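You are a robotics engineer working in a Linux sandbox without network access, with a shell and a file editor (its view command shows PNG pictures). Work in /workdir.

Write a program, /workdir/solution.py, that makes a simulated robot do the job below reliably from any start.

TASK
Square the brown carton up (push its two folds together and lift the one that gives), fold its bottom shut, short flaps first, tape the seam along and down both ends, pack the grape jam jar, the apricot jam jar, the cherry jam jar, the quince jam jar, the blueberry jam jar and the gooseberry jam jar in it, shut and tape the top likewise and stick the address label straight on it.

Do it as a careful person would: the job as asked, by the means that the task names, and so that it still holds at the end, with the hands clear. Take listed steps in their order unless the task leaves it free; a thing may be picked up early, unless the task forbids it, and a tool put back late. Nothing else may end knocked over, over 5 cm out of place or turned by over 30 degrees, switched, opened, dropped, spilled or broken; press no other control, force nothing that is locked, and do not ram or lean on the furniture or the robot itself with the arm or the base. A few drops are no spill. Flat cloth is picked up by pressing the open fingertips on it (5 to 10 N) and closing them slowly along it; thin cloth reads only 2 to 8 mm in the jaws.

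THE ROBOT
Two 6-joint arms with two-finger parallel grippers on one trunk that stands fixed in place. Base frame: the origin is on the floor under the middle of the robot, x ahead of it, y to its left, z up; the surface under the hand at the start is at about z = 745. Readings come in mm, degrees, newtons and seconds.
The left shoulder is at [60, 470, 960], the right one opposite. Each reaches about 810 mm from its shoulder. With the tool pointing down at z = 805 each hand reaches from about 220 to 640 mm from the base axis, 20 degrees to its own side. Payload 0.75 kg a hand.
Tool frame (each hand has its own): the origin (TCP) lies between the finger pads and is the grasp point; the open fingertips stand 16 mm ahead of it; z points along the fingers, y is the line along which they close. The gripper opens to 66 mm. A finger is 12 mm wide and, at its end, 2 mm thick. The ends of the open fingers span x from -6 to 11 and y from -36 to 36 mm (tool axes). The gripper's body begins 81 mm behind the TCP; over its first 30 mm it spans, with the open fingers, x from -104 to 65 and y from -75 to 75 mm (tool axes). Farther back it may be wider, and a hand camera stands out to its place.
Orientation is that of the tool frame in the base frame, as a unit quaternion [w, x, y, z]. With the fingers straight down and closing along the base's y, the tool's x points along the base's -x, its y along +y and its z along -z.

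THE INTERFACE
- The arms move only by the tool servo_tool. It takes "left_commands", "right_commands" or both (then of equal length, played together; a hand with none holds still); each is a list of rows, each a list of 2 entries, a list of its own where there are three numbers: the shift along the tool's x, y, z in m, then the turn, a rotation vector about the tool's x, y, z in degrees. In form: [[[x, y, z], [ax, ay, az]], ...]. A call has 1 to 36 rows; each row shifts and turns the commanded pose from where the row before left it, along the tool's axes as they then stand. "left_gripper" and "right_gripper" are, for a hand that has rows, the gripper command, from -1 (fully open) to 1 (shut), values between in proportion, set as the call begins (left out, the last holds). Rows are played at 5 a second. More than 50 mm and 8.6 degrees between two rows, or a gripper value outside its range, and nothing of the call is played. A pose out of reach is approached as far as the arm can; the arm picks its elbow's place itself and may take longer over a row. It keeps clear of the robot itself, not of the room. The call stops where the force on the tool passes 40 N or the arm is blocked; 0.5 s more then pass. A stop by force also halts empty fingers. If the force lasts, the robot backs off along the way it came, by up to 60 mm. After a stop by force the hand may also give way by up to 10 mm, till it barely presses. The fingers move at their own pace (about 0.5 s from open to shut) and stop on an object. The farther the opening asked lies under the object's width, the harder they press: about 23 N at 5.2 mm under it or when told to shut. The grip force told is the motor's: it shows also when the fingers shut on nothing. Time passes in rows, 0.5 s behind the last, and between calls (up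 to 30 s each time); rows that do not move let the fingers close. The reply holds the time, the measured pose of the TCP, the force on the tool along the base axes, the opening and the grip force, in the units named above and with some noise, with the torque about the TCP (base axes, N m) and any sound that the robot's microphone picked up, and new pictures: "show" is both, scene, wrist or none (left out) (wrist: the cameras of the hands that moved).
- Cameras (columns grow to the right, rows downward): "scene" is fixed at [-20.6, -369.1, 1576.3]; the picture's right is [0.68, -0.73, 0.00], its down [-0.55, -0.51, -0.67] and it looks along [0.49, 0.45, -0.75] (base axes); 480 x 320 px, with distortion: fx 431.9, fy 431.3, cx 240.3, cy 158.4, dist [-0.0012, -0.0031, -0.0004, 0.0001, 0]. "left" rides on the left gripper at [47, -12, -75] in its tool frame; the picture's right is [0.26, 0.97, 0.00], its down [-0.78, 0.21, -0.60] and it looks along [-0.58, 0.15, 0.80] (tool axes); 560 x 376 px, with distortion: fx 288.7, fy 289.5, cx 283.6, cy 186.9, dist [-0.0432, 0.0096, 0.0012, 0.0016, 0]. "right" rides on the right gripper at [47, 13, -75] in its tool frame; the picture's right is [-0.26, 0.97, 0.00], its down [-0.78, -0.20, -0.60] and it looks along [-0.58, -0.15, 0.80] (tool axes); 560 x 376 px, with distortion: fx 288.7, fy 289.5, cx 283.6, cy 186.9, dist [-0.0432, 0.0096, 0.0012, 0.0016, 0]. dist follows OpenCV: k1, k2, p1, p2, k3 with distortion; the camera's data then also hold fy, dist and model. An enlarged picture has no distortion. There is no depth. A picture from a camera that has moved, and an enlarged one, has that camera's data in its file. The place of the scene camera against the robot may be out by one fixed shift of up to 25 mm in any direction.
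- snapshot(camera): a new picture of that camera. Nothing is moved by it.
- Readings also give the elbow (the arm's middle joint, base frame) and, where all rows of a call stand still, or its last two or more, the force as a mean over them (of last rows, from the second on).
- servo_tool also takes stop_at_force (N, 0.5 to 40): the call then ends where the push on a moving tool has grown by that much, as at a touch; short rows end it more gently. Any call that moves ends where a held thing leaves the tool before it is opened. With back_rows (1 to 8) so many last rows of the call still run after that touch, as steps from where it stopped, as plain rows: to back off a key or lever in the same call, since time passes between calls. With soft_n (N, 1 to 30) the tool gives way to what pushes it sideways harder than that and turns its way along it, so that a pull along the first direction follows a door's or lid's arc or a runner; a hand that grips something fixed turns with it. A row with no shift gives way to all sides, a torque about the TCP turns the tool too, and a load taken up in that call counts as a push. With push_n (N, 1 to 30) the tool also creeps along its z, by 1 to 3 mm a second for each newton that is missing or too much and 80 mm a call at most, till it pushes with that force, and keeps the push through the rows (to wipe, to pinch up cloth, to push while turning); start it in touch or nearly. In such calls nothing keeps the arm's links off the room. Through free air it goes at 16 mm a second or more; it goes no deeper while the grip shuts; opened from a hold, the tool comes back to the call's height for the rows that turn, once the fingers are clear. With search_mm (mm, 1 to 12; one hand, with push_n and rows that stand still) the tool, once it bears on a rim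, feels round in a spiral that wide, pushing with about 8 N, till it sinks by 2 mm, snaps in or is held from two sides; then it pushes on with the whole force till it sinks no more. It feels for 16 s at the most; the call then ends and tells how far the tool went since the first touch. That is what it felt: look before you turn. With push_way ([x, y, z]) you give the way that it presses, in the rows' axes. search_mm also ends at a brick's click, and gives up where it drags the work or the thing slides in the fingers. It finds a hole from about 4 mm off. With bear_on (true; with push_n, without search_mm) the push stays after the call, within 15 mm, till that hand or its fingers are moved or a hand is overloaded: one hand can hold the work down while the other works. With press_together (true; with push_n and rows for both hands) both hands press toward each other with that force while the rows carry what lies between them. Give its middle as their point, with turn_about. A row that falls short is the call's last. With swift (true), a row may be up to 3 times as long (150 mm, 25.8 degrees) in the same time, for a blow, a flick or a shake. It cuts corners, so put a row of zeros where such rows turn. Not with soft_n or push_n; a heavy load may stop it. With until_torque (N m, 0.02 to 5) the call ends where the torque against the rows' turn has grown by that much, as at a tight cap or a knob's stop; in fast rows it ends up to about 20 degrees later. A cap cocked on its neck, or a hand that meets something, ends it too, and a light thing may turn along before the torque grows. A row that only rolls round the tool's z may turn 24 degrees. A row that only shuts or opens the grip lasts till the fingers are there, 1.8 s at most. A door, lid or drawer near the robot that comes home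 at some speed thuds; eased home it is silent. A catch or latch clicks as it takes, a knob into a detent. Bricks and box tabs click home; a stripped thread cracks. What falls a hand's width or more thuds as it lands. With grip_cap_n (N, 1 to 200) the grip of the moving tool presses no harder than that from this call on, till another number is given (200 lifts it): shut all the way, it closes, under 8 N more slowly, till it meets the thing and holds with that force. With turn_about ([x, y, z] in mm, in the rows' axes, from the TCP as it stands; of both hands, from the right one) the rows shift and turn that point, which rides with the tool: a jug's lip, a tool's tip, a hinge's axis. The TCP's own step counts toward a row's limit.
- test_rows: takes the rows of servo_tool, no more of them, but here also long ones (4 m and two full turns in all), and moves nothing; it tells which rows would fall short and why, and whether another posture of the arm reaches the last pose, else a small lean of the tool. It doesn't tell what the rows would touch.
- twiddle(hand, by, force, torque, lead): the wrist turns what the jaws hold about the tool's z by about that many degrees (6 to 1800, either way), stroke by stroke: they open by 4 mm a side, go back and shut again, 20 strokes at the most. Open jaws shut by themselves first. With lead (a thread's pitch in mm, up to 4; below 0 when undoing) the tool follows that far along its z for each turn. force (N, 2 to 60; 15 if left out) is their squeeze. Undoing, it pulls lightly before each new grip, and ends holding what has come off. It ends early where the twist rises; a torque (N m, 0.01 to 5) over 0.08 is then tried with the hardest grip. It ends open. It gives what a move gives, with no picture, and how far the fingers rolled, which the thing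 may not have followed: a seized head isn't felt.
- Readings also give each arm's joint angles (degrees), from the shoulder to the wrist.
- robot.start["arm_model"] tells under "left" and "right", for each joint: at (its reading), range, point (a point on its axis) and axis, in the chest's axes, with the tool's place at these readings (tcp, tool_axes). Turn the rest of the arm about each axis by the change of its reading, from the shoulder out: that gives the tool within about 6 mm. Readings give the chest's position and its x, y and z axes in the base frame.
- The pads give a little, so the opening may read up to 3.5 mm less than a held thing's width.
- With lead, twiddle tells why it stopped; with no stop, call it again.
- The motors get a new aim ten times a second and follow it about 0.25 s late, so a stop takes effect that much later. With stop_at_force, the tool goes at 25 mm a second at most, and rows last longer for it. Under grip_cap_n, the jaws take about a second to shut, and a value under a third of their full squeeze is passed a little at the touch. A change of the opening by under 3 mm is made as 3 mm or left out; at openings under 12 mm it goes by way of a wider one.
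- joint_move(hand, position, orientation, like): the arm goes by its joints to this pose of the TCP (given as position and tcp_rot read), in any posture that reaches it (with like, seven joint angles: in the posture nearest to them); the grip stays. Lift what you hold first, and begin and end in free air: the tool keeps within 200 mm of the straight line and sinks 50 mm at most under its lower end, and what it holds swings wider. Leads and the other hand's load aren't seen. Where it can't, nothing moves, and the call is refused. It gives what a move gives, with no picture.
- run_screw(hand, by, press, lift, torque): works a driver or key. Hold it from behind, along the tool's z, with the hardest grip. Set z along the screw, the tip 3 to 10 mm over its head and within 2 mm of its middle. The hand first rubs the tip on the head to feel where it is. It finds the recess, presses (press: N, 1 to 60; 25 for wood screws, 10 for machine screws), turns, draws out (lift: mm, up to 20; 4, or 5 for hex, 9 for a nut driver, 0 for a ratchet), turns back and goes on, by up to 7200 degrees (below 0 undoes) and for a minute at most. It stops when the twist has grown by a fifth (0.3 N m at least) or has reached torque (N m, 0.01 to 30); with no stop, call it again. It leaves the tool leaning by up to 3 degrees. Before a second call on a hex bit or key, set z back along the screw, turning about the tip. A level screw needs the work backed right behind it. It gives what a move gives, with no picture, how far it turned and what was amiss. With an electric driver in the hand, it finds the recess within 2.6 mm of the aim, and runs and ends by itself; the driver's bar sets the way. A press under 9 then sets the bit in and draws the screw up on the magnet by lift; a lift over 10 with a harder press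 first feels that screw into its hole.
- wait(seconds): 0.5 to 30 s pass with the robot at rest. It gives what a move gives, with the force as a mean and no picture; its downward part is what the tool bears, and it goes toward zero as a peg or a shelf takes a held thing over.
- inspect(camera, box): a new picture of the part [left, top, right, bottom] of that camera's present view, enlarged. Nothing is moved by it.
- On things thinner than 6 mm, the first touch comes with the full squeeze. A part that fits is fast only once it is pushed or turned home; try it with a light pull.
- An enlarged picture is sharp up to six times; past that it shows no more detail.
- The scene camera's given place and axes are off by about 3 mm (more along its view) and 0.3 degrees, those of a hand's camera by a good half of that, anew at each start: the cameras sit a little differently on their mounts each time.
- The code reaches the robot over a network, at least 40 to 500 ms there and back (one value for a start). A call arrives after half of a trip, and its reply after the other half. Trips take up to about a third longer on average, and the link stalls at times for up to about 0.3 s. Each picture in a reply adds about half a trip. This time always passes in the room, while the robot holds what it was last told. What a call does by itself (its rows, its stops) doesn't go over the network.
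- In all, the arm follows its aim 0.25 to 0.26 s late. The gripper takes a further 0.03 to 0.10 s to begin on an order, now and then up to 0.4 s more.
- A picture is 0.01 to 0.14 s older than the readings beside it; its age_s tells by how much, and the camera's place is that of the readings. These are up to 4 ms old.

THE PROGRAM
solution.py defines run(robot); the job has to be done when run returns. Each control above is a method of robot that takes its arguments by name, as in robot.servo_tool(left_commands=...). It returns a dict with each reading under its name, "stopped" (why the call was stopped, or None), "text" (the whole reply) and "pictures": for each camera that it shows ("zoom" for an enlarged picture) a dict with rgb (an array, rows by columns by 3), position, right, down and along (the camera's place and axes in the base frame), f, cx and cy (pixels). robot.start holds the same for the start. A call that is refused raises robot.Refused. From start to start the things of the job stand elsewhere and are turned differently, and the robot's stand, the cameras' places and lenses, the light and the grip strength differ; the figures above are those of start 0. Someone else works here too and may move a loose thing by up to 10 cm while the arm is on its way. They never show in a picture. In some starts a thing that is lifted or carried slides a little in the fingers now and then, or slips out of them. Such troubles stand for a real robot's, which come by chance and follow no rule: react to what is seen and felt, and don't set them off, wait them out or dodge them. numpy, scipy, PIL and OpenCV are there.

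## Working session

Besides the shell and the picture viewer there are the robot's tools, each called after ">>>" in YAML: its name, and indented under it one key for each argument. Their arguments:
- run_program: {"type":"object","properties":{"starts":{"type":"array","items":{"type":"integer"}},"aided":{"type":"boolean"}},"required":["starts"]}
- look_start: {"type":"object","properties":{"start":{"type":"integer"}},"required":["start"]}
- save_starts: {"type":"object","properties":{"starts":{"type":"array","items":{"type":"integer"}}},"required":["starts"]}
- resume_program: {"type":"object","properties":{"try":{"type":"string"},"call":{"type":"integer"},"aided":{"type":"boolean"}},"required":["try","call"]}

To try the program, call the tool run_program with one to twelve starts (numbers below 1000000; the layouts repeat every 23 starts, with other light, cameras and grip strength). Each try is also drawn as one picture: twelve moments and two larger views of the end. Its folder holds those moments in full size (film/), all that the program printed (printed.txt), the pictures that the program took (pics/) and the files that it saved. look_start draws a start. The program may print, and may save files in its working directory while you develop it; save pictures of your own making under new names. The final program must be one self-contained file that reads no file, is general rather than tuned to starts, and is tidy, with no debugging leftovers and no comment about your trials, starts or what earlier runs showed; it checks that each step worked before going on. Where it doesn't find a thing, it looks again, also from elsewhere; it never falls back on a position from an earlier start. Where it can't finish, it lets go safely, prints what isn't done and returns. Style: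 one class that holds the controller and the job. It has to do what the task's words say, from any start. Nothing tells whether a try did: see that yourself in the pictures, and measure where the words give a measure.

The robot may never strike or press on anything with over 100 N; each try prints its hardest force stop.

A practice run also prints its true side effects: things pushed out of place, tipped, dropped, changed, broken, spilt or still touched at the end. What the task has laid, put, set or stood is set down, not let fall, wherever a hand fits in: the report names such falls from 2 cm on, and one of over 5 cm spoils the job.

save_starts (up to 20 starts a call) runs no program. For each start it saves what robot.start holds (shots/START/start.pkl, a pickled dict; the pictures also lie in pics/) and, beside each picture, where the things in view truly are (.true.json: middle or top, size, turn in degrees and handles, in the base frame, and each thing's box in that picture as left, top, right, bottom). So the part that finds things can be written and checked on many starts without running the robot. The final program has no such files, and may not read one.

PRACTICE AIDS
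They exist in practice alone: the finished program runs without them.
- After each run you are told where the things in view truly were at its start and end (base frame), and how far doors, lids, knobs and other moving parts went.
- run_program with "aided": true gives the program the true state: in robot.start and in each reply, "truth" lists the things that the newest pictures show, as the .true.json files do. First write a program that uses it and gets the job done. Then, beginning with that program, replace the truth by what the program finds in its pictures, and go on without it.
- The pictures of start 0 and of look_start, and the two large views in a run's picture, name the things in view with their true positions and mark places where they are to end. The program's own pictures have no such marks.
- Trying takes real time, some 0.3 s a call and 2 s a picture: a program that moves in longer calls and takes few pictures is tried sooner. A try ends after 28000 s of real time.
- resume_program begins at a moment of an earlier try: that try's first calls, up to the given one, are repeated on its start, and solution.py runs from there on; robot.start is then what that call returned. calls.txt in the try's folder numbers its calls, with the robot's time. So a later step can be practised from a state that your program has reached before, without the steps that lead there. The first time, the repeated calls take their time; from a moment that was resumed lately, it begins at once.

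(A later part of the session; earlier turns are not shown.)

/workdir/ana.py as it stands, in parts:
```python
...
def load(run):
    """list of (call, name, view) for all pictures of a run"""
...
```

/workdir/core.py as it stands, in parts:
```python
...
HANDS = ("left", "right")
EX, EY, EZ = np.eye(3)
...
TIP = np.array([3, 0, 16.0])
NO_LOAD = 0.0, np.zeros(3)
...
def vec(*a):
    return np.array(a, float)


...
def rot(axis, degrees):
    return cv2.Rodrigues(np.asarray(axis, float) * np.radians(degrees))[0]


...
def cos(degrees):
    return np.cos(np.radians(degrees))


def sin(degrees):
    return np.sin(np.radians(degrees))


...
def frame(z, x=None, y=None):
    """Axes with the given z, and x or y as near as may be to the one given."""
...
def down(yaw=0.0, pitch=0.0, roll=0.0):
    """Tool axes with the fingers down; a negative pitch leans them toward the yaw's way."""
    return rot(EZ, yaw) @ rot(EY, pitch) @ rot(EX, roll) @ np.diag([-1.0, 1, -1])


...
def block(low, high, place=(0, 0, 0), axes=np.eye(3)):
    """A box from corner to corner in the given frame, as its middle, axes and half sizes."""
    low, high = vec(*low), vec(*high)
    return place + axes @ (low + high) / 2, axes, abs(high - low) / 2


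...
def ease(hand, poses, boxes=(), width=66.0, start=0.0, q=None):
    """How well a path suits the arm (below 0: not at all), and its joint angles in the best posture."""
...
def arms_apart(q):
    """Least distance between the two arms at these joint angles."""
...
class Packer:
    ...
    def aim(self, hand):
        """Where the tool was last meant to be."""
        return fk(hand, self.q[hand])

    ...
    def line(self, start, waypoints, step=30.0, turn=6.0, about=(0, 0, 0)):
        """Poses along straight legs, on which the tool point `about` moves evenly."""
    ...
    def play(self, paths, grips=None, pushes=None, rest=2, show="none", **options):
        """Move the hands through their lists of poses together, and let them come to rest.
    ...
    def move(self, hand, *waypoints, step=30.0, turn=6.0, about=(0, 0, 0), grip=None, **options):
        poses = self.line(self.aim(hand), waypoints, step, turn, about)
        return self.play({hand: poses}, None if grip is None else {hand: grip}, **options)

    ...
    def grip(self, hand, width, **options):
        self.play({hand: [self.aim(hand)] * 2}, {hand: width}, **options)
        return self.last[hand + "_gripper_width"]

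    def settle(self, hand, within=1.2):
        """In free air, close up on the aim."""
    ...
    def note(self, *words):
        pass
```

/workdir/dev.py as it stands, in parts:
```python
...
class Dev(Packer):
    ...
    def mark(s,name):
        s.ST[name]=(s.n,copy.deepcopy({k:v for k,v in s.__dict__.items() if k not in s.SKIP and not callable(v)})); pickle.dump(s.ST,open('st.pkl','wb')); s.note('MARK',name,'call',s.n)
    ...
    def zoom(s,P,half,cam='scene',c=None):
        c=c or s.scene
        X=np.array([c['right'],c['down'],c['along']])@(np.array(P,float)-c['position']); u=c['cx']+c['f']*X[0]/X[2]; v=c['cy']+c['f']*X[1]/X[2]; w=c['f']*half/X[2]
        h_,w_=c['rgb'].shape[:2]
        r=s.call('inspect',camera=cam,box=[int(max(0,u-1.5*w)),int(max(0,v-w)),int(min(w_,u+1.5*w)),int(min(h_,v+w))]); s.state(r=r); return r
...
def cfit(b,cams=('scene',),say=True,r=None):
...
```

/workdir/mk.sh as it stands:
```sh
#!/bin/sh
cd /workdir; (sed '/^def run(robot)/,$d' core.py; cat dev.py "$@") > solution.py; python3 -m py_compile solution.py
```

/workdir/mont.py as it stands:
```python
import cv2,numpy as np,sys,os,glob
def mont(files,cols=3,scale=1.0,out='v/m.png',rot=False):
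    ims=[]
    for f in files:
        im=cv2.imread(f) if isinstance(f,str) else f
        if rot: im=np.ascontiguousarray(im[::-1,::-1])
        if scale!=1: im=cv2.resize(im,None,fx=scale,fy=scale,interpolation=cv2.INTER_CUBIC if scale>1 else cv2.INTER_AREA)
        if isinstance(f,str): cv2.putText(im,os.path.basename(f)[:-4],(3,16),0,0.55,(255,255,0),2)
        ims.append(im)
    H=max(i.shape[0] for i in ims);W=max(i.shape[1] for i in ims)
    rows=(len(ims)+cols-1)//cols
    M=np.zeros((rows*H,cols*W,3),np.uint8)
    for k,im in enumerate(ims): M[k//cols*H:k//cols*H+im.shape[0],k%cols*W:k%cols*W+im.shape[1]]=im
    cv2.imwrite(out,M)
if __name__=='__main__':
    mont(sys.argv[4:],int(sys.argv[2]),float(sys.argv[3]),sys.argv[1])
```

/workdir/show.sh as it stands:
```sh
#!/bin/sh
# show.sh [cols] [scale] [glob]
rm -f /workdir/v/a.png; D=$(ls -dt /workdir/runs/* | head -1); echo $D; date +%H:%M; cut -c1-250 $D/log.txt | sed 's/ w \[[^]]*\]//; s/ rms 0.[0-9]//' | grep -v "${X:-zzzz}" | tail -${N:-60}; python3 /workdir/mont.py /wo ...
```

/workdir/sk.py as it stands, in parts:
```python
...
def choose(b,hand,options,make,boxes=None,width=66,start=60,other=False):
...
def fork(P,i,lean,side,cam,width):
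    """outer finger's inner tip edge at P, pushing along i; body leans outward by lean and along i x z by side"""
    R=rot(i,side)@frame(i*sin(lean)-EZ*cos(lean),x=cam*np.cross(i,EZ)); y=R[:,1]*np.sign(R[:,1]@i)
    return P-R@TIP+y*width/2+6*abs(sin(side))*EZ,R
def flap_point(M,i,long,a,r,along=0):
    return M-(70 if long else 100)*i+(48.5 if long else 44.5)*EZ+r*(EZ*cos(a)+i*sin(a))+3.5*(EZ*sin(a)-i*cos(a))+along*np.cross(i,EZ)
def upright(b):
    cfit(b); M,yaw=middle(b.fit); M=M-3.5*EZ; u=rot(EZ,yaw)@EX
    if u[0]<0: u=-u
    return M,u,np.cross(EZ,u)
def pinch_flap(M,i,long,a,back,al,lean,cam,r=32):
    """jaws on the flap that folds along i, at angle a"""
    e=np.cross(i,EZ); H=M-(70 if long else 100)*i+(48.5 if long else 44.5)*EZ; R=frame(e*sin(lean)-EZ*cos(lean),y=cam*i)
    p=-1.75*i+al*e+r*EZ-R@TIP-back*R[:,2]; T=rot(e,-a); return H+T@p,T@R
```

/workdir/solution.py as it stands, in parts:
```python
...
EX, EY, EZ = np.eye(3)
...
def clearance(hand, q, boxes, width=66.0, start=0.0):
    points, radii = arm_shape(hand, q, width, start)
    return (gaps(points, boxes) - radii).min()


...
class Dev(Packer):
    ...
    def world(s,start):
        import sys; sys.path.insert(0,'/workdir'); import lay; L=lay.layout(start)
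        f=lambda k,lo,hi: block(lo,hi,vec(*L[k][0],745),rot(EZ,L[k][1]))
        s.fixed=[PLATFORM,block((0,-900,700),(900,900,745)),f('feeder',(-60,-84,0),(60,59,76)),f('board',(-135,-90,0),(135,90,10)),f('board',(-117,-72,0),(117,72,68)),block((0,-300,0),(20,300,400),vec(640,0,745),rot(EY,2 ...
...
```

>>> resume_program:
  try: "085_start4"
  call: 256
  aided: true

```text
start 4: the program ran to its end; ended at 803 s after 107 calls; force stops 0; side effects: none; picture: runs/086_start4/film.png
truly, at the start (base frame, mm): grape jam jar middle [544.0, 383.0, 783.0], turned 126.0 degrees; brown carton inside top [317.0, -5.0, 818.0], turned 0.0 degrees; apricot jam jar middle [503.0, 463.0, 783.0], turned 104.0 degrees; cherry jam jar middle [467.0, 342.0, 783.0], turned 138.0 degrees; quince jam jar middle [425.0, 422.0, 783.0], turned 113.0 degrees; blueberry jam jar middle [389.0, 301.0, 783.0], turned 118.0 degrees; gooseberry jam jar middle [347.0, 381.0, 783.0], turned 130.0 degrees; address label middle [443.0, -176.0, 820.0], turned -87.0 degrees; brown carton left wall middle [286.0, 37.0, 753.0], turned to 2.0 degrees (shut 90.0, open 0.0); brown carton left bottom flap middle [287.0, -43.0, 753.0], turned to 0.0 degrees (shut 90.0, open 0.0); brown carton left top flap middle [286.0, 116.0, 753.0], turned to 0.0 degrees (shut 90.0, open 0.0); brown carton front bottom flap middle [317.0, -47.0, 747.0], turned to 0.0 degrees (shut 90.0, open 0.0); brown carton front top flap middle [316.0, 121.0, 747.0], turned to 0.0 degrees (shut 90.0, open 0.0); brown carton back wall middle [456.0, 38.0, 756.0], turned to 178.0 degrees (shut 90.0, open 0.0); brown carton back bottom flap middle [457.0, -46.0, 756.0], turned to 0.0 degrees (shut 90.0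, open 0.0); brown carton back top flap middle [456.0, 121.0, 756.0], turned to 0.0 degrees (shut 90.0, open 0.0)
truly, at the end (base frame, mm): brown carton middle [371.0, 106.0, 795.0], turned -28.0 degrees; apricot jam jar middle [503.0, 463.0, 783.0], turned 104.0 degrees; quince jam jar middle [344.0, 73.0, 777.0], turned 113.0 degrees; blueberry jam jar middle [378.0, -17.0, 781.0], turned 122.0 degrees; gooseberry jam jar middle [405.0, 40.0, 781.0], turned 132.0 degrees; address label middle [443.0, -176.0, 820.0], turned -87.0 degrees; brown carton front top flap middle [372.0, 108.0, 879.0], turned to -3.6 degrees (shut 90.0, open 0.0); brown carton back top flap middle [298.0, -17.0, 879.0], turned to 1.2 degrees (shut 90.0, open 0.0); brown carton left top flap middle [230.0, 100.0, 871.0], turned to -27.0 degrees (shut 90.0, open 0.0); brown carton right top flap middle [437.0, -12.0, 871.0], turned to -26.0 degrees (shut 90.0, open 0.0); brown carton left wall middle [244.0, 92.0, 795.0], turned to 92.6 degrees (shut 90.0, open 0.0); brown carton back wall middle [297.0, -18.0, 795.0], turned to 87.4 degrees (shut 90.0, open 0.0); brown carton right wall middle [424.0, -4.0, 795.0], turned to 92.6 degrees (shut 90.0, open 0.0); brown carton front bottom flap middle [354.0, 74.0, 747.0], turned to 90.0 degrees (shut 90.0, open 0.0); brown carton left bottom flap middle [275.0, 74.0, 750.0], turned to 89.7 degrees (shut 90.0, open 0.0); brown carton right bottom flap middle [393.0, 14.0, 750.0], turned to 89.7 degrees (shut 90.0, open 0.0)
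truly, parts that move: brown carton left wall turns from 90 (shut) to 0 (open) degrees: 2 at the start, 2 to 92.6 on the way, 92.6 at the end; brown carton left bottom flap turns from 90 (shut) to 0 (open) degrees: 0 at the start, 0 to 89.9 on the way, 89.7 at the end; brown carton left top flap turns from 90 (shut) to 0 (open) degrees: 0 at the start, -55.3 to 0 on the way, -27 at the end; brown carton front bottom flap turns from 90 (shut) to 0 (open) degrees: 0 at the start, 0 to 90.2 on the way, 90 at the end; brown carton front top flap turns from 90 (shut) to 0 (open) degrees: 0 at the start, -21.8 to 1.6 on the way, -3.6 at the end; brown carton back wall turns from 90 (shut) to 0 (open) degrees: 178 at the start, 87.4 to 178 on the way, 87.4 at the end; brown carton back bottom flap turns from 90 (shut) to 0 (open) degrees: 0 at the start, 0 to 90.2 on the way, 90 at the end; brown carton back top flap turns from 90 (shut) to 0 (open) degrees: 0 at the start, 0 to 1.2 on the way, 1.2 at the end
```

```bash
cd /workdir && N=120 X=swing ./show.sh 3 0.8 '*left' | cut -c1-215
```

```text
/workdir/runs/086_start4
15:00
265 play t570 |l [229 99 890] e[0.2 -1.9 2.1] r0 F[1 -1 1] w30 |r [455 -35 887] e[0.4 -0.1 -0.3] r0 F[0 0 -1] w30
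   FIT A [291.  146.1 794.9] u [-28.6   0. ] th 92.7 kt=1 ft=-4 lb=90 lt=-27 rb=90 rt=-26 
266 play t572 |l [208 116 929] e[0.8 2.5 -1.7] r0 F[1 2 -2] w30 |r [462 -68 923] e[0.9 -1.2 -1.7] r0 F[4 3 -1] w30
   FIT A [291.1 146.1 794.7] u [-28.6   0.1] th 92.7 kt=1 ft=-4 lt=-27 rb=90 rt=-26 
MARK a call 267
270 play t581 |l [401 379 1005] e[1.2 -0.6 4.7] r1 F[0 0 2] w66
{'name': 'grape jam jar', 'centre': [544.0, 383.0, 783.0], 'size': [50.0, 50.0, 57.0], 'yaw': 126.0, 'tilt': 0, 'foot_top_z': [755.0, 812.0]}
7
   FIT A [291.1 146.1 794.9] u [-28.6  -0. ] th 92.7 kt=1 fb=90 ft=-4 lt=-27 rt=-26 
turn 0 35.02797879744256
273 play t586 |l [390 303 855] e[3.3 1 4.6] r1 F[1 0 2] w66
274 play t588 |l [386 303 849] e[-0.3 0.8 -1.3] r0 F[2 -1 -2] w66
275 play t590 |l [387 303 851] e[0.7 0.4 0.1] r0 F[3 0 0] w66
276 play t592 |l [385 303 809] e[-1.1 1.2 -1.1] r0 F[-4 1 -2] w66
277 play t594 |l [385 303 810] e[-0.8 0.8 -0.7] r0 F[-1 0 0] w50
50.0
278 play t600 |l [377 -18 916] e[-2 -0.5 -1.9] r1 F[-6 8 -4] w46
279 play t601 |l [379 -18 915] e[0.1 -1 -2.6] r0 F[2 -5 -2] w46
280 play t603 |l [381 -17 916] e[1.3 -0.2 -2 ] r0 F[5 -8 -1] w46
281 play t605 |l [380 -17 915] e[0.8 0.4 -2.7] r0 F[4 -6 -1] w46
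282 play t606 |l [380 -16 916] e[0.9 0.8 -2.3] r0 F[-4 6 -4] w46
283 play t608 |l [380 -18 917] e[0.6 -0.5 -1.1] r0 F[4 -6 0] w46
284 play t611 |l [381 -17 823] e[1.6 -0.1 -0.4] r0 F[5 -6 -2] w46
[('grap', array([ 12., 399.,  -8.]), 0), ('apri', array([-62., 450.,  -8.]), 0), ('cher', array([-36., 326.,  -8.]), 0), ('quin', array([-111.,  376.,   -8.]), 0), ('blue', array([ 62., -32.,   2.]), 10), ('goos', a
285 play t614 |l [383 -19 814] e[3.2 -2.3 7.9] r1 F[5 -8 4] w46
286 play t616 |l [383 -19 813] e[3.3 -2.3 6.7] r1 F[4 -5 1] w58
287 play t620 |l [379 -16 957] e[-0.6 0.9 -0.9] r0 F[-1 1 -2] w58
[('blue', array([ 63., -33., -10.]), 0)]
MARK j0 call 287
   FIT A [291.1 146.1 794.7] u [-28.6   0. ] th 92.7 kb=90 kt=1 ft=-4 lt=-27 rb=90 rt=-26 
turn 50 48.80005462622928
291 play t626 |l [473 342 856] e[2.8 -1.3 5.1] r1 F[-3 0 1] w66
292 play t628 |l [471 344 851] e[0.7 0.8 0.6] r0 F[1 -2 0] w66
293 play t631 |l [471 343 812] e[0.8 0.6 1.1] r0 F[4 -1 -2] w66
294 play t633 |l [471 343 812] e[1.1 0.6 1 ] r0 F[4 -1 -1] w50
49.6
295 play t639 |l [273 39 918] e[-3 0 -0.2] r0 F[-3 2 -3] w47
296 play t640 |l [276 40 918] e[-0.3 0.5 0.2] r0 F[-1 0 -2] w47
297 play t644 |l [276 39 822] e[0.3 0.1 -1.4] r0 F[3 -5 -2] w47
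[('grap', array([ 12., 399.,  -8.]), 0), ('apri', array([-62., 450.,  -8.]), 0), ('cher', array([-68., -34.,   3.]), 5), ('quin', array([-111.,  376.,   -8.]), 0), ('blue', array([ 63., -32., -10.]), 0), ('goos', ar
298 play t646 |l [277 38 810] e[1.3 -0.8 4.3] r0 F[-3 6 1] w47
299 play t648 |l [277 39 810] e[1.5 -0.6 4.2] r0 F[-3 5 1] w58
300 play t652 |l [275 39 958] e[-0.3 0 -0.4] r0 F[-3 4 -2] w58
[('cher', array([-69., -35., -10.]), 0), ('blue', array([ 60., -32., -10.]), 0)]
MARK j1 call 300
   FIT A [287.4 148.1 794.9] u [-28.5  -0.1] th 92.6 kb=90 kt=1 ft=-4 lb=90 lt=-27 rt=-26 
turn 0 26.578081432730556
304 play t660 |l [348 380 855] e[3.7 -2.5 4.4] r1 F[1 1 0] w66
305 play t662 |l [344 382 850] e[-0.3 -0.2 -0.4] r0 F[-2 1 0] w66
306 play t664 |l [343 382 810] e[-1.1 -0.5 -0.9] r0 F[-2 1 0] w66
307 play t666 |l [344 382 810] e[-0.1 -0.4 -0.5] r0 F[0 0 0] w50
50.0
308 play t672 |l [404 40 917] e[-1.4 0.2 -0.7] r0 F[-3 4 -5] w47
309 play t674 |l [406 39 918] e[-0.1 -0.7 0.1] r0 F[4 -6 -3] w47
310 play t677 |l [404 40 825] e[-1.9 0.6 2.4] r0 F[-6 8 -2] w47
[('grap', array([ 17., 399.,  -8.]), 0), ('apri', array([-57., 450.,  -8.]), 0), ('cher', array([-65., -35., -10.]), 0), ('quin', array([-106.,  376.,   -8.]), 0), ('blue', array([ 64., -33., -10.]), 0), ('goos', ar
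311 play t680 |l [406 40 809] e[0.1 0.1 3 ] r0 F[-3 4 1] w47
312 play t681 |l [406 39 809] e[-0.3 -0.4 3.4] r0 F[-6 8 0] w58
313 play t685 |l [405 39 958] e[-0.7 -0.4 0.1] r0 F[-2 4 -2] w58
[('cher', array([-65., -35., -10.]), 0), ('blue', array([ 64., -33., -10.]), 0), ('goos', array([ 61.,  30., -10.]), 0)]
MARK j2 call 313
   FIT A [287.4 148.1 794.8] u [-28.4   0.1] th 92.6 kt=1 fb=90 ft=-4 lt=-27 rb=90 rt=-26 
turn 30 39.97485411202524
317 play t692 |l [452 380 856] e[2.9 -2.5 6 ] r1 F[1 0 4] w66
318 play t693 |l [449 383 851] e[-0.3 0.6 0.7] r0 F[-5 2 -1] w66
319 play t696 |l [447 384 811] e[-2.1 1.6 0.7] r0 F[-7 3 -1] w66
320 play t698 |l [448 384 811] e[-1.4 1.4 1 ] r0 F[-4 1 0] w0
0.0
321 play t704 |l [302 94 920] e[0 -2.5 1.8] r0 F[2 -4 0] w0
322 play t706 |l [303 94 919] e[0.4 -1.8 1.4] r0 F[2 -3 0] w0
323 play t707 |l [304 94 919] e[1.4 -1.8 1.5] r0 F[4 -9 2] w0
324 play t709 |l [302 95 919] e[-0.2 -0.9 0.9] r0 F[-1 1 -1] w0
325 play t711 |l [303 96 919] e[0.3 -0.2 1 ] r0 F[-3 5 -2] w0
326 play t714 |l [303 95 825] e[0.7 -1.4 2.3] r0 F[3 -4 -1] w0
[('grap', array([ 17., 399.,  -8.]), 0), ('cher', array([-66., -35., -10.]), 0), ('quin', array([-106.,  376.,   -8.]), 0), ('blue', array([ 64., -33., -10.]), 0), ('goos', array([ 61.,  30., -10.]), 0)]
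327 play t716 |l [302 97 808] e[-0.7 0.7 1.5] r0 F[-2 4 -1] w0
328 play t718 |l [303 96 808] e[0.8 0.3 2.3] r0 F[-5 7 0] w58
329 play t722 |l [302 96 958] e[-0.4 0.3 0.4] r0 F[-1 1 -2] w58
[('cher', array([-69., -35., -10.]), 0), ('blue', array([ 61., -32., -10.]), 0), ('goos', array([ 58.,  31., -10.]), 0)]
MARK j3 call 329
   FIT A [281.6 151.3 795.1] u [-28.1  -0. ] th 92.7 kt=1 fb=90 ft=-4 lb=90 lt=-27 rt=-26 
turn 0 45.76358916380086
333 play t731 |l [547 385 858] e[3 1.7 6.9] r1 F[-4 1 1] w66
334 play t733 |l [542 383 850] e[-1.4 0.1 -0.9] r0 F[-4 0 -1] w66
335 play t735 |l [544 383 851] e[-0.3 0.3 0 ] r0 F[-3 0 -2] w66
336 play t738 |l [544 383 812] e[-0.3 0.5 1.1] r0 F[0 -1 -1] w66
337 play t740 |l [545 383 812] e[0.6 0.1 1.6] r0 F[3 0 1] w47
46.8
338 play t746 |l [317 17 916] e[-1.9 0.6 1.3] r0 F[-3 3 -3] w47
339 play t748 |l [320 17 916] e[0.5 0.4 1.4] r0 F[-1 1 -1] w47
340 play t749 |l [319 18 916] e[0 1.1 1.4] r0 F[-3 5 -2] w47
341 play t751 |l [320 17 916] e[0.6 0.2 1.5] r0 F[-1 2 -2] w47
342 play t753 |l [320 17 915] e[0.3 0.6 0.6] r0 F[1 0 -2] w47
343 play t756 |l [321 18 819] e[1.7 1 -0.2] r0 F[0 0 -2] w46
[('grap', array([ -4., -29.,  -1.]), 1), ('apri', array([-48., 449.,  -8.]), 0), ('cher', array([-63., -35., -10.]), 0), ('quin', array([-98., 376.,  -8.]), 0), ('blue', array([ 68., -33., -10.]), 0), ('goos', array
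344 play t759 |l [321 16 806] e[1.7 -0.5 4.2] r0 F[2 -2 3] w46
345 play t761 |l [323 15 807] e[3.3 -1.5 4.2] r1 F[1 -3 1] w58
346 play t764 |l [321 15 955] e[1.8 -1.5 0.6] r0 F[2 -3 -1] w58
[('grap', array([ -3., -31., -14.]), 0), ('cher', array([-63., -35., -10.]), 0), ('blue', array([ 68., -33., -10.]), 0), ('goos', array([ 65.,  30., -10.]), 0)]
MARK j4 call 346
   FIT A [281.5 151.2 794.8] u [-28.1  -0. ] th 92.7 kb=90 kt=1 ft=-4 lt=-27 rt=-26 
turn 0 44.52365018584959
350 play t772 |l [428 421 856] e[2.8 -1.6 5.2] r1 F[0 0 3] w66
351 play t774 |l [425 421 851] e[-0.2 -1.1 0.5] r0 F[-2 1 0] w66
352 play t776 |l [425 422 851] e[-0.4 0.3 0.5] r0 F[-2 1 -1] w66
353 play t778 |l [425 422 810] e[0.4 -0.1 -0.7] r0 F[3 -1 -2] w66
354 play t780 |l [426 421 810] e[0.5 -0.7 -0.7] r0 F[4 -2 0] w47
47.2
355 play t786 |l [346 70 915] e[-3 -1 0.5] r0 F[-2 2 -2] w47
356 play t787 |l [347 71 915] e[-1.1 -0.7 0.9] r0 F[-3 5 -3] w47
357 play t789 |l [347 71 914] e[-1.4 -0.3 -0.7] r0 F[0 -2 -3] w47
358 play t791 |l [348 72 914] e[-0.4 0.3 0.2] r0 F[-1 2 -3] w47
359 play t794 |l [348 73 821] e[-0.4 1.1 1.5] r0 F[-4 8 -1] w47
[('grap', array([ -3., -31., -14.]), 0), ('apri', array([-48., 449.,  -8.]), 0), ('cher', array([-63., -35., -10.]), 0), ('quin', array([-5., 31.,  5.]), 0), ('blue', array([ 68., -33., -10.]), 0), ('goos', array([ 
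360 play t797 |l [349 72 803] e[0.5 0.4 0.7] r0 F[2 -1 -2] w47
361 play t799 |l [349 72 803] e[0.1 0.6 0.7] r0 F[0 1 -1] w58
362 play t802 |l [348 71 953] e[-0.4 -0.4 -0.9] r0 F[6 -10 2] w58
[('grap', array([ -3., -31., -14.]), 0), ('cher', array([-63., -35., -10.]), 0), ('quin', array([ -5.,  30., -14.]), 0), ('blue', array([ 68., -33., -10.]), 0), ('goos', array([ 65.,  30., -10.]), 0)]
MARK j5 call 362
   FIT A [281.6 151.3 795.1] u [-28.1  -0. ] th 92.7 kt=1 fb=90 ft=-4 lb=90 lt=-27 rt=-26 
```

View /workdir/v/a.png

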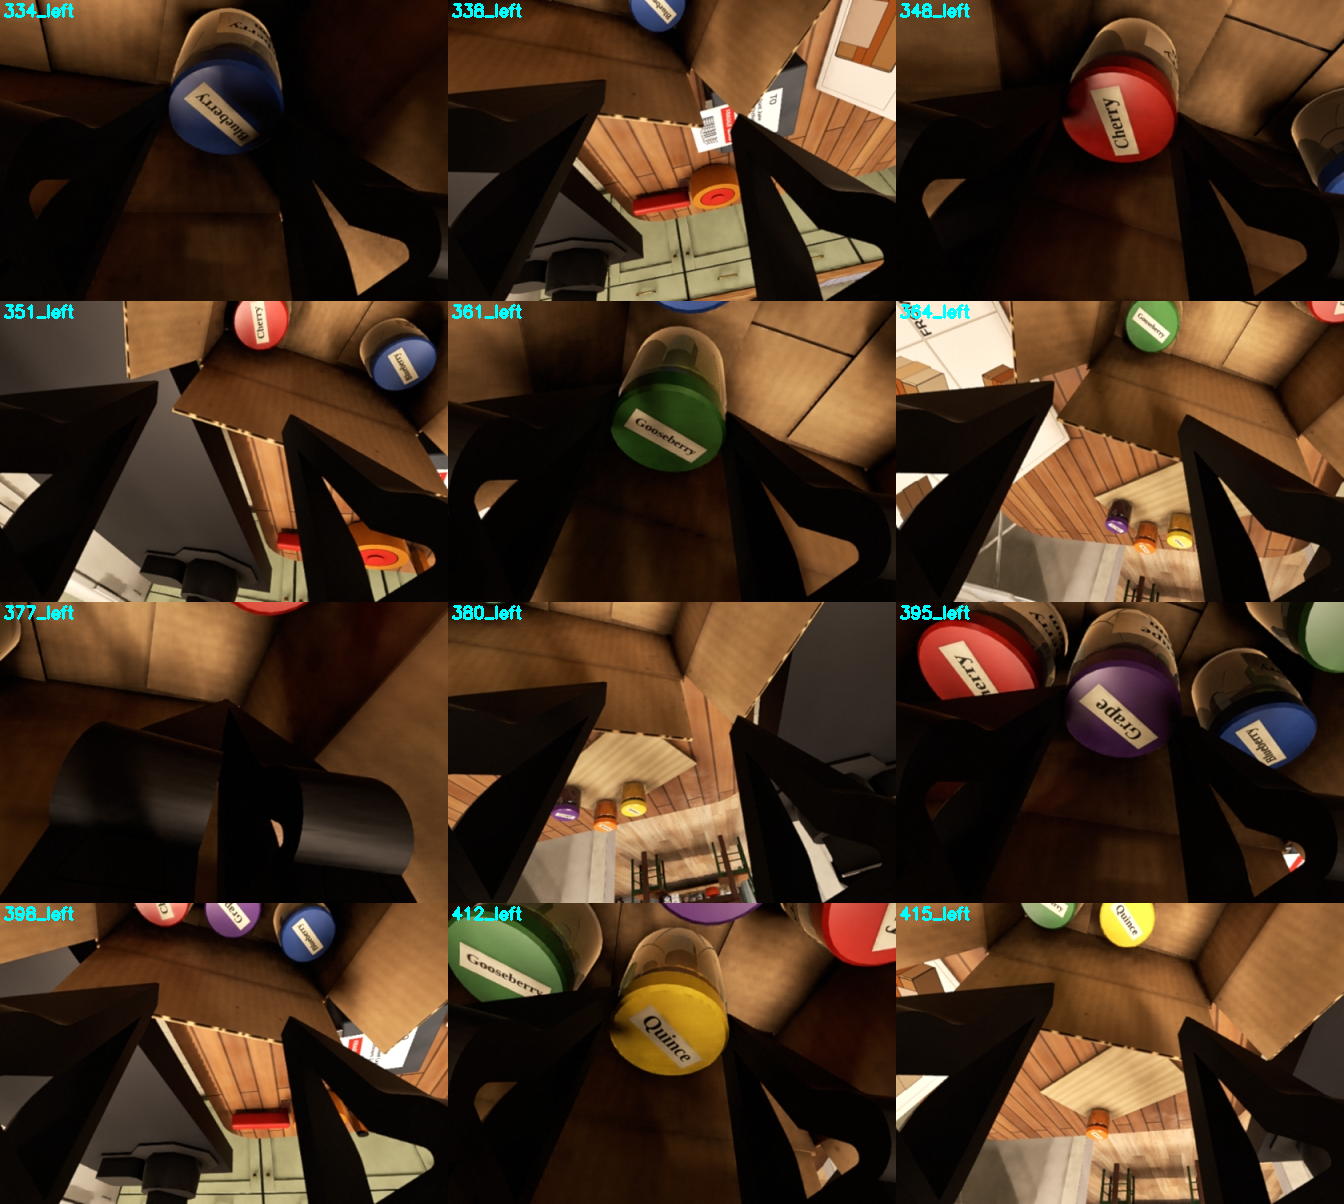

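```bash
cd /workdir
cat >> sk.py <<'E'
def shut(b,M,u,v,start=0,deep=115):
    dry=hasattr(b,'dry'); W=44; I={'left':u,'right':-u}
    def go(step=12,grips=None,pushes=None,**L): return cfit(b,r=b.play({h:b.line(b.aim(h),P,step) for h,P in L.items()},grips,pushes,show='scene'))
    g=lambda h,a,r,out,*o:fork(flap_point(M,I[h],0,a,r)-out*I[h],I[h],*o,W)
    o={h:choose(b,h,[(l,s,c) for l in (20,30) for s in (0,10,-10,20,-20,30,-30) for c in (1,-1)],lambda *s:[g(h,*a,*s) for a in((start,95,18),(0,15,0),(45,50,0),(90,50,0),(deep,50,0))]) for h in HANDS}
    f=lambda h,a,r,out=0:g(h,a,r,out,*o[h]); L=lambda *a:[f('left',*x) for x in a]; Rr=lambda *a:[f('right',*x) for x in a]
    for h in HANDS: b.go(h,f(h,start,95,18),f(h,90,50))
    sweep=[(a,54) for a in np.linspace(start,deep,9)]
    go(left=L((start,55,18),(start,55,4)),right=Rr((start,55,18),(start,55,4)),grips={h:W for h in HANDS})
    go(left=L(*sweep)); go(left=L(*sweep[::-1][:6])); go(right=Rr(*sweep)); go(right=Rr(*sweep[::-1][:6],(20,95,10))); b.mark('s')
    l=lambda a,r,out=0:fork(flap_point(M,u,0,a,r)+20*v-out*u,u,35,0,1,0)
    r=lambda a,r,up=0:fork(flap_point(M,-u,0,a,r)-15*v+up*EZ,-u,0,-14,-1,66)
    go(left=L((20,95,10))); b.go('left',l(20,85),l(90,42)); b.go('right',r(30,90),r(92,66),r(92,67,60))
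    go(left=[l(20,85),l(45,50),l(70,44),l(93,42)],grips={'left':0})
    go(right=[r(35,55),r(45,52),r(70,52),r(92,54)],grips={'right':66}); go(right=[r(92,69,-3)],step=5,pushes={'right':-6*EZ}); go(left=[l(70,44),l(45,50),l(10,95,10)]); b.mark('h')
    p=lambda a,back,al,lean,cam:pinch_flap(M,-v,1,a,back,al,lean,cam)
    o=choose(b,'left',[(al,l,c) for al in (70,55) for l in (-55,-45) for c in (1,-1)],lambda *o:[p(a,k,*o) for a,k in((0,70),(0,0),(25,0),(45,0),(65,0),(35,70))],other=True)
    l=lambda a,back=0:p(a,back,*o)
    b.go('left',l(0,70),l(45)); b.move('left',l(0),grip=40,step=15); b.note(b.grip('left',0))
    go(left=[l(a) for a in range(5,46,5)],pushes={'left':-8*EZ}); go(right=[r(92,67,70)],pushes={'right':0*EZ}); go(left=[l(a) for a in (50,55,60,65)],pushes={'left':-12*EZ})
    g=lambda a,r,out,al,*o:fork(flap_point(M,v,1,a,r)-out*v+al*u,v,*o,0)
    o2=choose(b,'right',[(30,s,c) for s in (0,10,-10,20,-20,30,-30) for c in (-1,1)],lambda *s:[g(*a,-25,*s) for a in((0,95,30),(0,50,0),(45,50,0),(90,50,0))],other=True)
    f=lambda a,r,out=0,al=-25:g(a,r,out,al,*o2)
    b.go('right',f(0,95,30),f(90,50)); go(right=[f(0,60,20)],grips={'right':0}); go(right=[f(a,61) for a in (0,8,15,22,30)],step=8)
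    go(right=[f(a,50) for a in (45,60,75)]+[f(75,52,0,45),f(92,48,0,45)],step=8,pushes={'right':-10*EZ})
    go(left=[l(a) for a in (55,45,35)],pushes={'left':0*EZ}); b.grip('left',30); go(left=[l(30,70)])
    cam=np.sign(l(0)[1][:,1]@v)
    def s(a,r,out=0,al=-15,lean=50):
        R=frame(u*sin(lean)-EZ*cos(lean),y=cam*v); return flap_point(M,-v,1,a,r)+(out-33)*v+al*u-R@TIP+6*sin(lean)*EZ,R
    go(left=[s(0,95,5,-70),s(0,95,5)],grips={'left':66}); go(left=[s(10,55),s(30,52),s(45,48)]); go(left=[s(60,44),s(75,40),s(91,37)],pushes={'left':-25*EZ},step=6)
    go(right=[f(60,55,0,45),f(20,90,20,45)],pushes={'right':0*EZ}); b.M,b.u=M,u
E
cat > e43.py <<'E'
RESUME=('086_start4','j5')
def job(b):
    M,u,v=upright(b); su,sv=-1,1; R1=rot(u,10*sv)@rot(v,-6*su)@frame(-EZ,x=-sv*v); at=lambda top,R,d=14:(top-d*EZ-R@TIP,R)
    S=M+64*su*u+31*sv*v; S[2]=745-3.5+64.5; P=vec(503,463,808.5); R0=rot(EZ,30)@R1
    L=[at(P+40*EZ,R0),at(P,R0),at(P+170*EZ,R0),at(S+170*EZ,R1),at(S,R1)]
    b.go('left',*L); b.move('left',L[0],grip=66); b.settle('left'); b.move('left',L[1],step=8); b.note(b.grip('left',0))
    b.load['left']=(0.15,vec(0,0,30)); b.move('left',L[2],L[3],at(S+110*EZ,R1)); b.move('left',at(S+15*EZ,R1),step=12)
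    b.move('left',at(S,R1),step=4); b.load['left']=NO_LOAD; b.grip('left',56); b.move('left',at(S+150*EZ,R1),step=15); b.mark('a')
    M,u,v=upright(b); K=np.c_[u,v,EZ]; b.extra=[block((-135,-74,-50),(135,74,119),M,K)]; shut(b,M,u,v,-27,106); b.mark('b')
    b.extra=[block((-104,-74,-50),(104,74,54),M,K)]; b.zoom(M+50*EZ,130)
    b.go('right',(vec(350,-400,1000),down(0))); b.grip('right',66,show='wrist'); b.note(b.T.get('red tape gun'))
E
./mk.sh sk.py gun.py e43.py && python3 dry.py
```

```text
dry ok
0.0 ; choose left 12.0 (20, 0, 1) ; choose right 11.9 (20, -20, 1) ; choose left -22.8 (55, -45, -1) ; 0.0 ; choose right 11.9 (30, 30, -1) ; {'name': 'red tape gun', 'centre': [370.0, -419.0, 774.0], 'size': [307.0, 125.0, 58.0], 'yaw': -6.0, 'tilt': 0, 'foot_top_z': [745.0, 803.0], 'handles': [[276.0, -426.0, 774.0]]} ; 
```

```bash
cd /workdir && python3 - <<'E'
import re
s=open('sk.py').read()
s=s.replace("((0,70),(0,0),(25,0),(45,0),(65,0),(35,70))],other=True)\n    l=lambda a,back=0:p(a,back,*o)","((0,70),(0,0),(25,0),(45,0))],other=True)\n    l=lambda a,back=0:p(a,back,*o); b.note('65:',ease('left',[l(45),l(65),l(35,70)],b.fixed,30,60)[0])")
open('sk.py','w').write(s)
E
./mk.sh sk.py gun.py e43.py && python3 dry.py
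```

```text
dry ok
0.0 ; choose left 12.0 (20, 0, 1) ; choose right 11.9 (20, -20, 1) ; choose left 0.6 (70, -45, -1) ; 65: -30.644150853639303 ; 0.0 ; choose right 11.9 (30, 20, -1) ; {'name': 'red tape gun', 'centre': [370.0, -419.0, 774.0], 'size': [307.0, 125.0, 58.0], 'yaw': -6.0, 'tilt': 0, 'foot_top_z': [745.0, 803.0], 'handles': [[276.0, -426.0, 774.0]]} ; 
```

```bash
cd /workdir && cat > t8.py <<'E'
from solution import *
class B: pass
b=B(); Dev.world(b,4)
u=rot(EZ,-28)@EX; v=np.cross(EZ,u)
for M in (vec(334,44,792),vec(360,40,792),vec(334,44,861)):
 for al,lean,cam in itertools.product((70,55),(-55,-45,-35),(1,-1)):
  o=[]
  for a in (0,45,65):
    p,R=pinch_flap(M,-v,1,a,0,al,lean,cam); val,Q=ease('left',[(p,R)])
    o.append((round(val),[round(clearance('left',Q[0],[x],30,60)) for x in b.fixed[:2]],round(clearance('left',Q[0],[block((-104,-74,-50),(104,74,52),M,np.c_[u,v,EZ])],4,60))) if Q is not None else None)
  print(M,al,lean,cam,o)
E
python3 t8.py | cut -c1-170
```

```text
[334.  44. 792.] 70 -55 1 [(52, [8, 108], 51), (76, [-11, 89], 32), (57, [-35, 57], 12)]
[334.  44. 792.] 70 -55 -1 [(51, [30, 129], 51), (77, [-5, 95], 32), (56, [-34, 60], 12)]
[334.  44. 792.] 70 -45 1 [(33, [36, 136], 59), (76, [2, 102], 33), (53, [-28, 64], 14)]
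[334.  44. 792.] 70 -45 -1 [(32, [49, 149], 59), (76, [5, 105], 33), (53, [-26, 66], 14)]
[334.  44. 792.] 70 -35 1 [(31, [64, 162], 66), (73, [12, 112], 31), (48, [-20, 70], 6)]
[334.  44. 792.] 70 -35 -1 [(32, [69, 162], 66), (72, [15, 115], 31), (47, [-19, 72], 2)]
[334.  44. 792.] 55 -55 1 [(49, [8, 108], 44), (75, [-11, 89], 19), (55, [-22, 57], 12)]
[334.  44. 792.] 55 -55 -1 [(48, [36, 129], 44), (75, [0, 95], 19), (55, [-21, 60], 12)]
[334.  44. 792.] 55 -45 1 [(31, [36, 136], 54), (74, [3, 102], 22), (52, [-21, 64], 6)]
[334.  44. 792.] 55 -45 -1 [(30, [53, 149], 54), (74, [7, 105], 22), (51, [-19, 66], 2)]
[334.  44. 792.] 55 -35 1 [(30, [64, 162], 63), (71, [14, 112], 25), (46, [-16, 70], -2)]
[334.  44. 792.] 55 -35 -1 [(31, [72, 162], 63), (70, [18, 115], 24), (45, [-13, 72], -2)]
[360.  40. 792.] 70 -55 1 [(47, [8, 108], 51), (75, [-8, 89], 32), (55, [-15, 57], 12)]
[360.  40. 792.] 70 -55 -1 [(45, [44, 129], 51), (75, [3, 95], 32), (55, [-8, 60], 12)]
[360.  40. 792.] 70 -45 1 [(27, [36, 136], 59), (74, [9, 102], 33), (52, [-8, 64], 14)]
[360.  40. 792.] 70 -45 -1 [(27, [60, 149], 59), (74, [13, 105], 33), (51, [-6, 66], 14)]
[360.  40. 792.] 70 -35 1 [(28, [64, 162], 66), (71, [22, 112], 31), (46, [-3, 70], 6)]
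[360.  40. 792.] 70 -35 -1 [(29, [78, 162], 66), (70, [26, 115], 31), (45, [0, 72], 2)]
[360.  40. 792.] 55 -55 1 [(44, [10, 108], 44), (73, [-5, 89], 19), (54, [-11, 57], 12)]
[360.  40. 792.] 55 -55 -1 [(42, [52, 129], 44), (73, [7, 95], 19), (53, [5, 60], 12)]
[360.  40. 792.] 55 -45 1 [(25, [36, 136], 54), (72, [9, 102], 22), (50, [-6, 64], 6)]
[360.  40. 792.] 55 -45 -1 [(25, [68, 149], 54), (71, [20, 105], 22), (49, [7, 66], 2)]
[360.  40. 792.] 55 -35 1 [(28, [64, 162], 63), (68, [29, 112], 25), (44, [5, 70], -2)]
[360.  40. 792.] 55 -35 -1 [(29, [85, 162], 63), (67, [34, 115], 24), (43, [13, 72], -2)]
[334.  44. 861.] 70 -55 1 [(47, [77, 177], 51), (98, [58, 158], 32), (79, [26, 126], 12)]
[334.  44. 861.] 70 -55 -1 [(46, [99, 198], 51), (98, [64, 164], 32), (78, [29, 129], 12)]
[334.  44. 861.] 70 -45 1 [(42, [105, 205], 59), (95, [71, 171], 33), (71, [33, 133], 14)]
[334.  44. 861.] 70 -45 -1 [(43, [118, 218], 59), (94, [74, 174], 33), (71, [35, 135], 14)]
[334.  44. 861.] 70 -35 1 [(52, [133, 231], 66), (86, [81, 181], 31), (59, [39, 139], 6)]
[334.  44. 861.] 70 -35 -1 [(53, [137, 231], 66), (86, [84, 184], 31), (58, [41, 141], 2)]
[334.  44. 861.] 55 -55 1 [(44, [77, 177], 44), (96, [58, 158], 19), (77, [27, 126], 12)]
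[334.  44. 861.] 55 -55 -1 [(43, [100, 198], 44), (95, [64, 164], 19), (76, [29, 129], 12)]
[334.  44. 861.] 55 -45 1 [(40, [105, 205], 54), (92, [71, 171], 22), (71, [33, 133], 6)]
[334.  44. 861.] 55 -45 -1 [(40, [120, 218], 54), (91, [74, 174], 22), (70, [36, 135], 2)]
[334.  44. 861.] 55 -35 1 [(51, [133, 231], 63), (86, [82, 181], 25), (60, [40, 139], -2)]
[334.  44. 861.] 55 -35 -1 [(52, [139, 231], 63), (85, [84, 184], 24), (59, [42, 141], -2)]
```

```bash
cd /workdir && python3 - <<'E'
s=open('sk.py').read()
i=s.index("    p=lambda a,back,al,lean,cam:pinch_flap")
s=s[:i]+'''    if crease:
        p=lambda a,back,al,lean,cam:pinch_flap(M,-v,1,a,back,al,lean,cam)
        o=choose(b,'left',[(al,l,c) for al in (70,55) for l in (-55,-45) for c in (1,-1)],lambda *o:[p(a,k,*o) for a,k in((0,70),(0,0),(25,0),(45,0))],other=True)
        l=lambda a,back=0:p(a,back,*o)
        b.go('left',l(0,70),l(45)); b.move('left',l(0),grip=40,step=15); b.note(b.grip('left',0))
        go(left=[l(a) for a in range(5,46,5)],pushes={'left':-8*EZ}); go(left=[l(a) for a in (40,35,30,25)],pushes={'left':0*EZ}); b.grip('left',30); go(left=[l(22,70)])
    def lp(a,r,out,al,side,cam,lean=None):
        R=rot(u,-np.interp(a,(0,90),(28,10)) if lean is None else -lean)@frame(u*sin(side)-EZ*cos(side),y=cam*v); return flap_point(M,-v,1,a,r)+out*v+al*u-R@TIP+6*sin(side)*EZ,R
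    o=choose(b,'left',[(al,s,c) for al in (-50,-65) for s in (45,50) for c in (-1,1)],lambda *o:[lp(*a,*o) for a in((0,95,25),(0,60,0),(25,58,0),(48,52,0))],other=True)
    l=lambda a,r,out=0:lp(a,r,out,*o)
    b.go('left',l(0,95,25),l(90,50)); go(left=[l(0,62,20)],grips={'left':0}); go(left=[l(a,60) for a in (0,8,15,22,30)]+[l(40,55),l(48,52)],step=8); b.note(arms_apart(b.q))
    go(right=[r(92,67,70)],pushes={'right':0*EZ}); b.go('right',(M-150*v+30*u+210*EZ,b.aim('right')[1]))
    go(left=[l(60,50),l(75,48),l(91,45)],step=8,pushes={'left':-20*EZ})
    g=lambda a,r,out,al,*o:fork(flap_point(M,v,1,a,r)-out*v+al*u,v,*o,0)
    o2=choose(b,'right',[(30,s,c) for s in (0,10,-10,20,-20,30,-30) for c in (-1,1)],lambda *s:[g(*a,*s) for a in((0,95,30,0),(0,50,0,0),(45,50,0,0),(90,50,0,45))],other=True)
    f=lambda a,r,out=0,al=0:g(a,r,out,al,*o2)
    b.go('right',f(0,95,30),f(90,50)); go(right=[f(0,60,20)],grips={'right':0}); go(right=[f(a,61) for a in (0,8,15,22,30)],step=8)
    go(right=[f(a,50) for a in (45,60)]+[f(75,52,0,45),f(92,48,0,45)],step=8,pushes={'right':-10*EZ})
    s=lambda up:(lambda p,R:(p+up*EZ,R))(*lp(90,70,0,-15,50,o[2],0))
    go(left=[lp(78,55,0,-15,50,o[2],0)],pushes={'left':0*EZ}); go(left=[s(10)],grips={'left':66},step=4); go(left=[s(-1)],step=4,pushes={'left':-25*EZ}); b.note(arms_apart(b.q))
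    go(right=[f(60,55,0,45),f(20,90,20,45)],pushes={'right':0*EZ}); b.M,b.u=M,u
'''
s=s.replace("def shut(b,M,u,v,start=0,deep=115):","def shut(b,M,u,v,start=0,deep=115,crease=True):")
open('sk.py','w').write(s)
E
sed -i 's/shut(b,M,u,v,-27,106)/shut(b,M,u,v,-27,106,False)/' e43.py; ./mk.sh sk.py gun.py e43.py && python3 dry.py
```

```text
dry ok
0.0 ; choose left 12.0 (20, 0, 1) ; choose right 11.9 (20, -20, 1) ; choose left -4.6 (-65, 50, 1) ; 17.803116232487664 ; choose right 12.0 (30, 0, -1) ; 39.19509446139458 ; {'name': 'red tape gun', 'centre': [370.0, -419.0, 774.0], 'size': [307.0, 125.0, 58.0], 'yaw': -6.0, 'tilt': 0, 'foot_top_z': [745.0, 803.0], 'handles': [[276.0, -426.0, 774.0]]} ; 
```

>>> resume_program:
  try: "086_start4"
  call: 362
  aided: true

```text
start 4: the program ran to its end; ended at 936 s after 48 calls; force stops 0; side effects: jam carton back top is still touched; jam carton front top is still touched; picture: runs/087_start4/film.png
truly, at the start (base frame, mm): grape jam jar middle [544.0, 383.0, 783.0], turned 126.0 degrees; brown carton inside top [317.0, -5.0, 818.0], turned 0.0 degrees; apricot jam jar middle [503.0, 463.0, 783.0], turned 104.0 degrees; cherry jam jar middle [467.0, 342.0, 783.0], turned 138.0 degrees; quince jam jar middle [425.0, 422.0, 783.0], turned 113.0 degrees; blueberry jam jar middle [389.0, 301.0, 783.0], turned 118.0 degrees; gooseberry jam jar middle [347.0, 381.0, 783.0], turned 130.0 degrees; address label middle [443.0, -176.0, 820.0], turned -87.0 degrees; brown carton left wall middle [286.0, 37.0, 753.0], turned to 2.0 degrees (shut 90.0, open 0.0); brown carton left bottom flap middle [287.0, -43.0, 753.0], turned to 0.0 degrees (shut 90.0, open 0.0); brown carton left top flap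 middle [286.0, 116.0, 753.0], turned to 0.0 degrees (shut 90.0, open 0.0); brown carton front bottom flap middle [317.0, -47.0, 747.0], turned to 0.0 degrees (shut 90.0, open 0.0); brown carton front top flap middle [316.0, 121.0, 747.0], turned to 0.0 degrees (shut 90.0, open 0.0); brown carton back wall middle [456.0, 38.0, 756.0], turned to 178.0 degrees (shut 90.0, open 0.0); brown carton back bottom flap middle [457.0, -46.0, 756.0], turned to 0.0 degrees (shut 90.0, open 0.0); brown carton back top flap middle [456.0, 121.0, 756.0], turned to 0.0 degrees (shut 90.0, open 0.0)
truly, at the end (base frame, mm): brown carton middle [366.0, 109.0, 795.0], turned -29.0 degrees; apricot jam jar middle [291.0, 101.0, 781.0], turned 72.0 degrees; cherry jam jar middle [487.0, 351.0, 783.0], turned 148.0 degrees; quince jam jar middle [342.0, 74.0, 777.0], turned 113.0 degrees; gooseberry jam jar middle [399.0, 43.0, 781.0], turned 129.0 degrees; address label middle [443.0, -176.0, 820.0], turned -87.0 degrees; brown carton left top flap middle [270.0, 77.0, 839.0], turned to 90.0 degrees (shut 90.0, open 0.0); brown carton back top flap middle [309.0, 17.0, 843.0], turned to 90.3 degrees (shut 90.0, open 0.0); brown carton front top flap middle [349.0, 77.0, 843.0], turned to 90.3 degrees (shut 90.0, open 0.0); brown carton left wall middle [240.0, 96.0, 795.0], turned to 92.5 degrees (shut 90.0, open 0.0); brown carton back wall middle [292.0, -14.0, 795.0], turned to 87.5 degrees (shut 90.0, open 0.0); brown carton right top flap middle [388.0, 17.0, 839.0], turned to 90.0 degrees (shut 90.0, open 0.0); brown carton left bottom flap middle [270.0, 77.0, 750.0], turned to 89.7 degrees (shut 90.0, open 0.0); brown carton back bottom flap middle [309.0, 17.0, 747.0], turned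 to 90.0 degrees (shut 90.0, open 0.0); brown carton front bottom flap middle [349.0, 77.0, 747.0], turned to 90.0 degrees (shut 90.0, open 0.0); brown carton right bottom flap middle [388.0, 17.0, 750.0], turned to 89.7 degrees (shut 90.0, open 0.0)
truly, parts that move: brown carton left wall turns from 90 (shut) to 0 (open) degrees: 2 at the start, 2 to 92.6 on the way, 92.5 at the end; brown carton left bottom flap turns from 90 (shut) to 0 (open) degrees: 0 at the start, 0 to 89.8 on the way, 89.7 at the end; brown carton left top flap turns from 90 (shut) to 0 (open) degrees: 0 at the start, -55.3 to 98.9 on the way, 90 at the end; brown carton front bottom flap turns from 90 (shut) to 0 (open) degrees: 0 at the start, 0 to 90.1 on the way, 90 at the end; brown carton front top flap turns from 90 (shut) to 0 (open) degrees: 0 at the start, -3.6 to 90.3 on the way, 90.3 at the end; brown carton back wall turns from 90 (shut) to 0 (open) degrees: 178 at the start, 87.4 to 178 on the way, 87.5 at the end; brown carton back bottom flap turns from 90 (shut) to 0 (open) degrees: 0 at the start, 0 to 90.1 on the way, 90 at the end; brown carton back top flap turns from 90 (shut) to 0 (open) degrees: 0 at the start, 0 to 90.3 on the way, 90.3 at the end
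```

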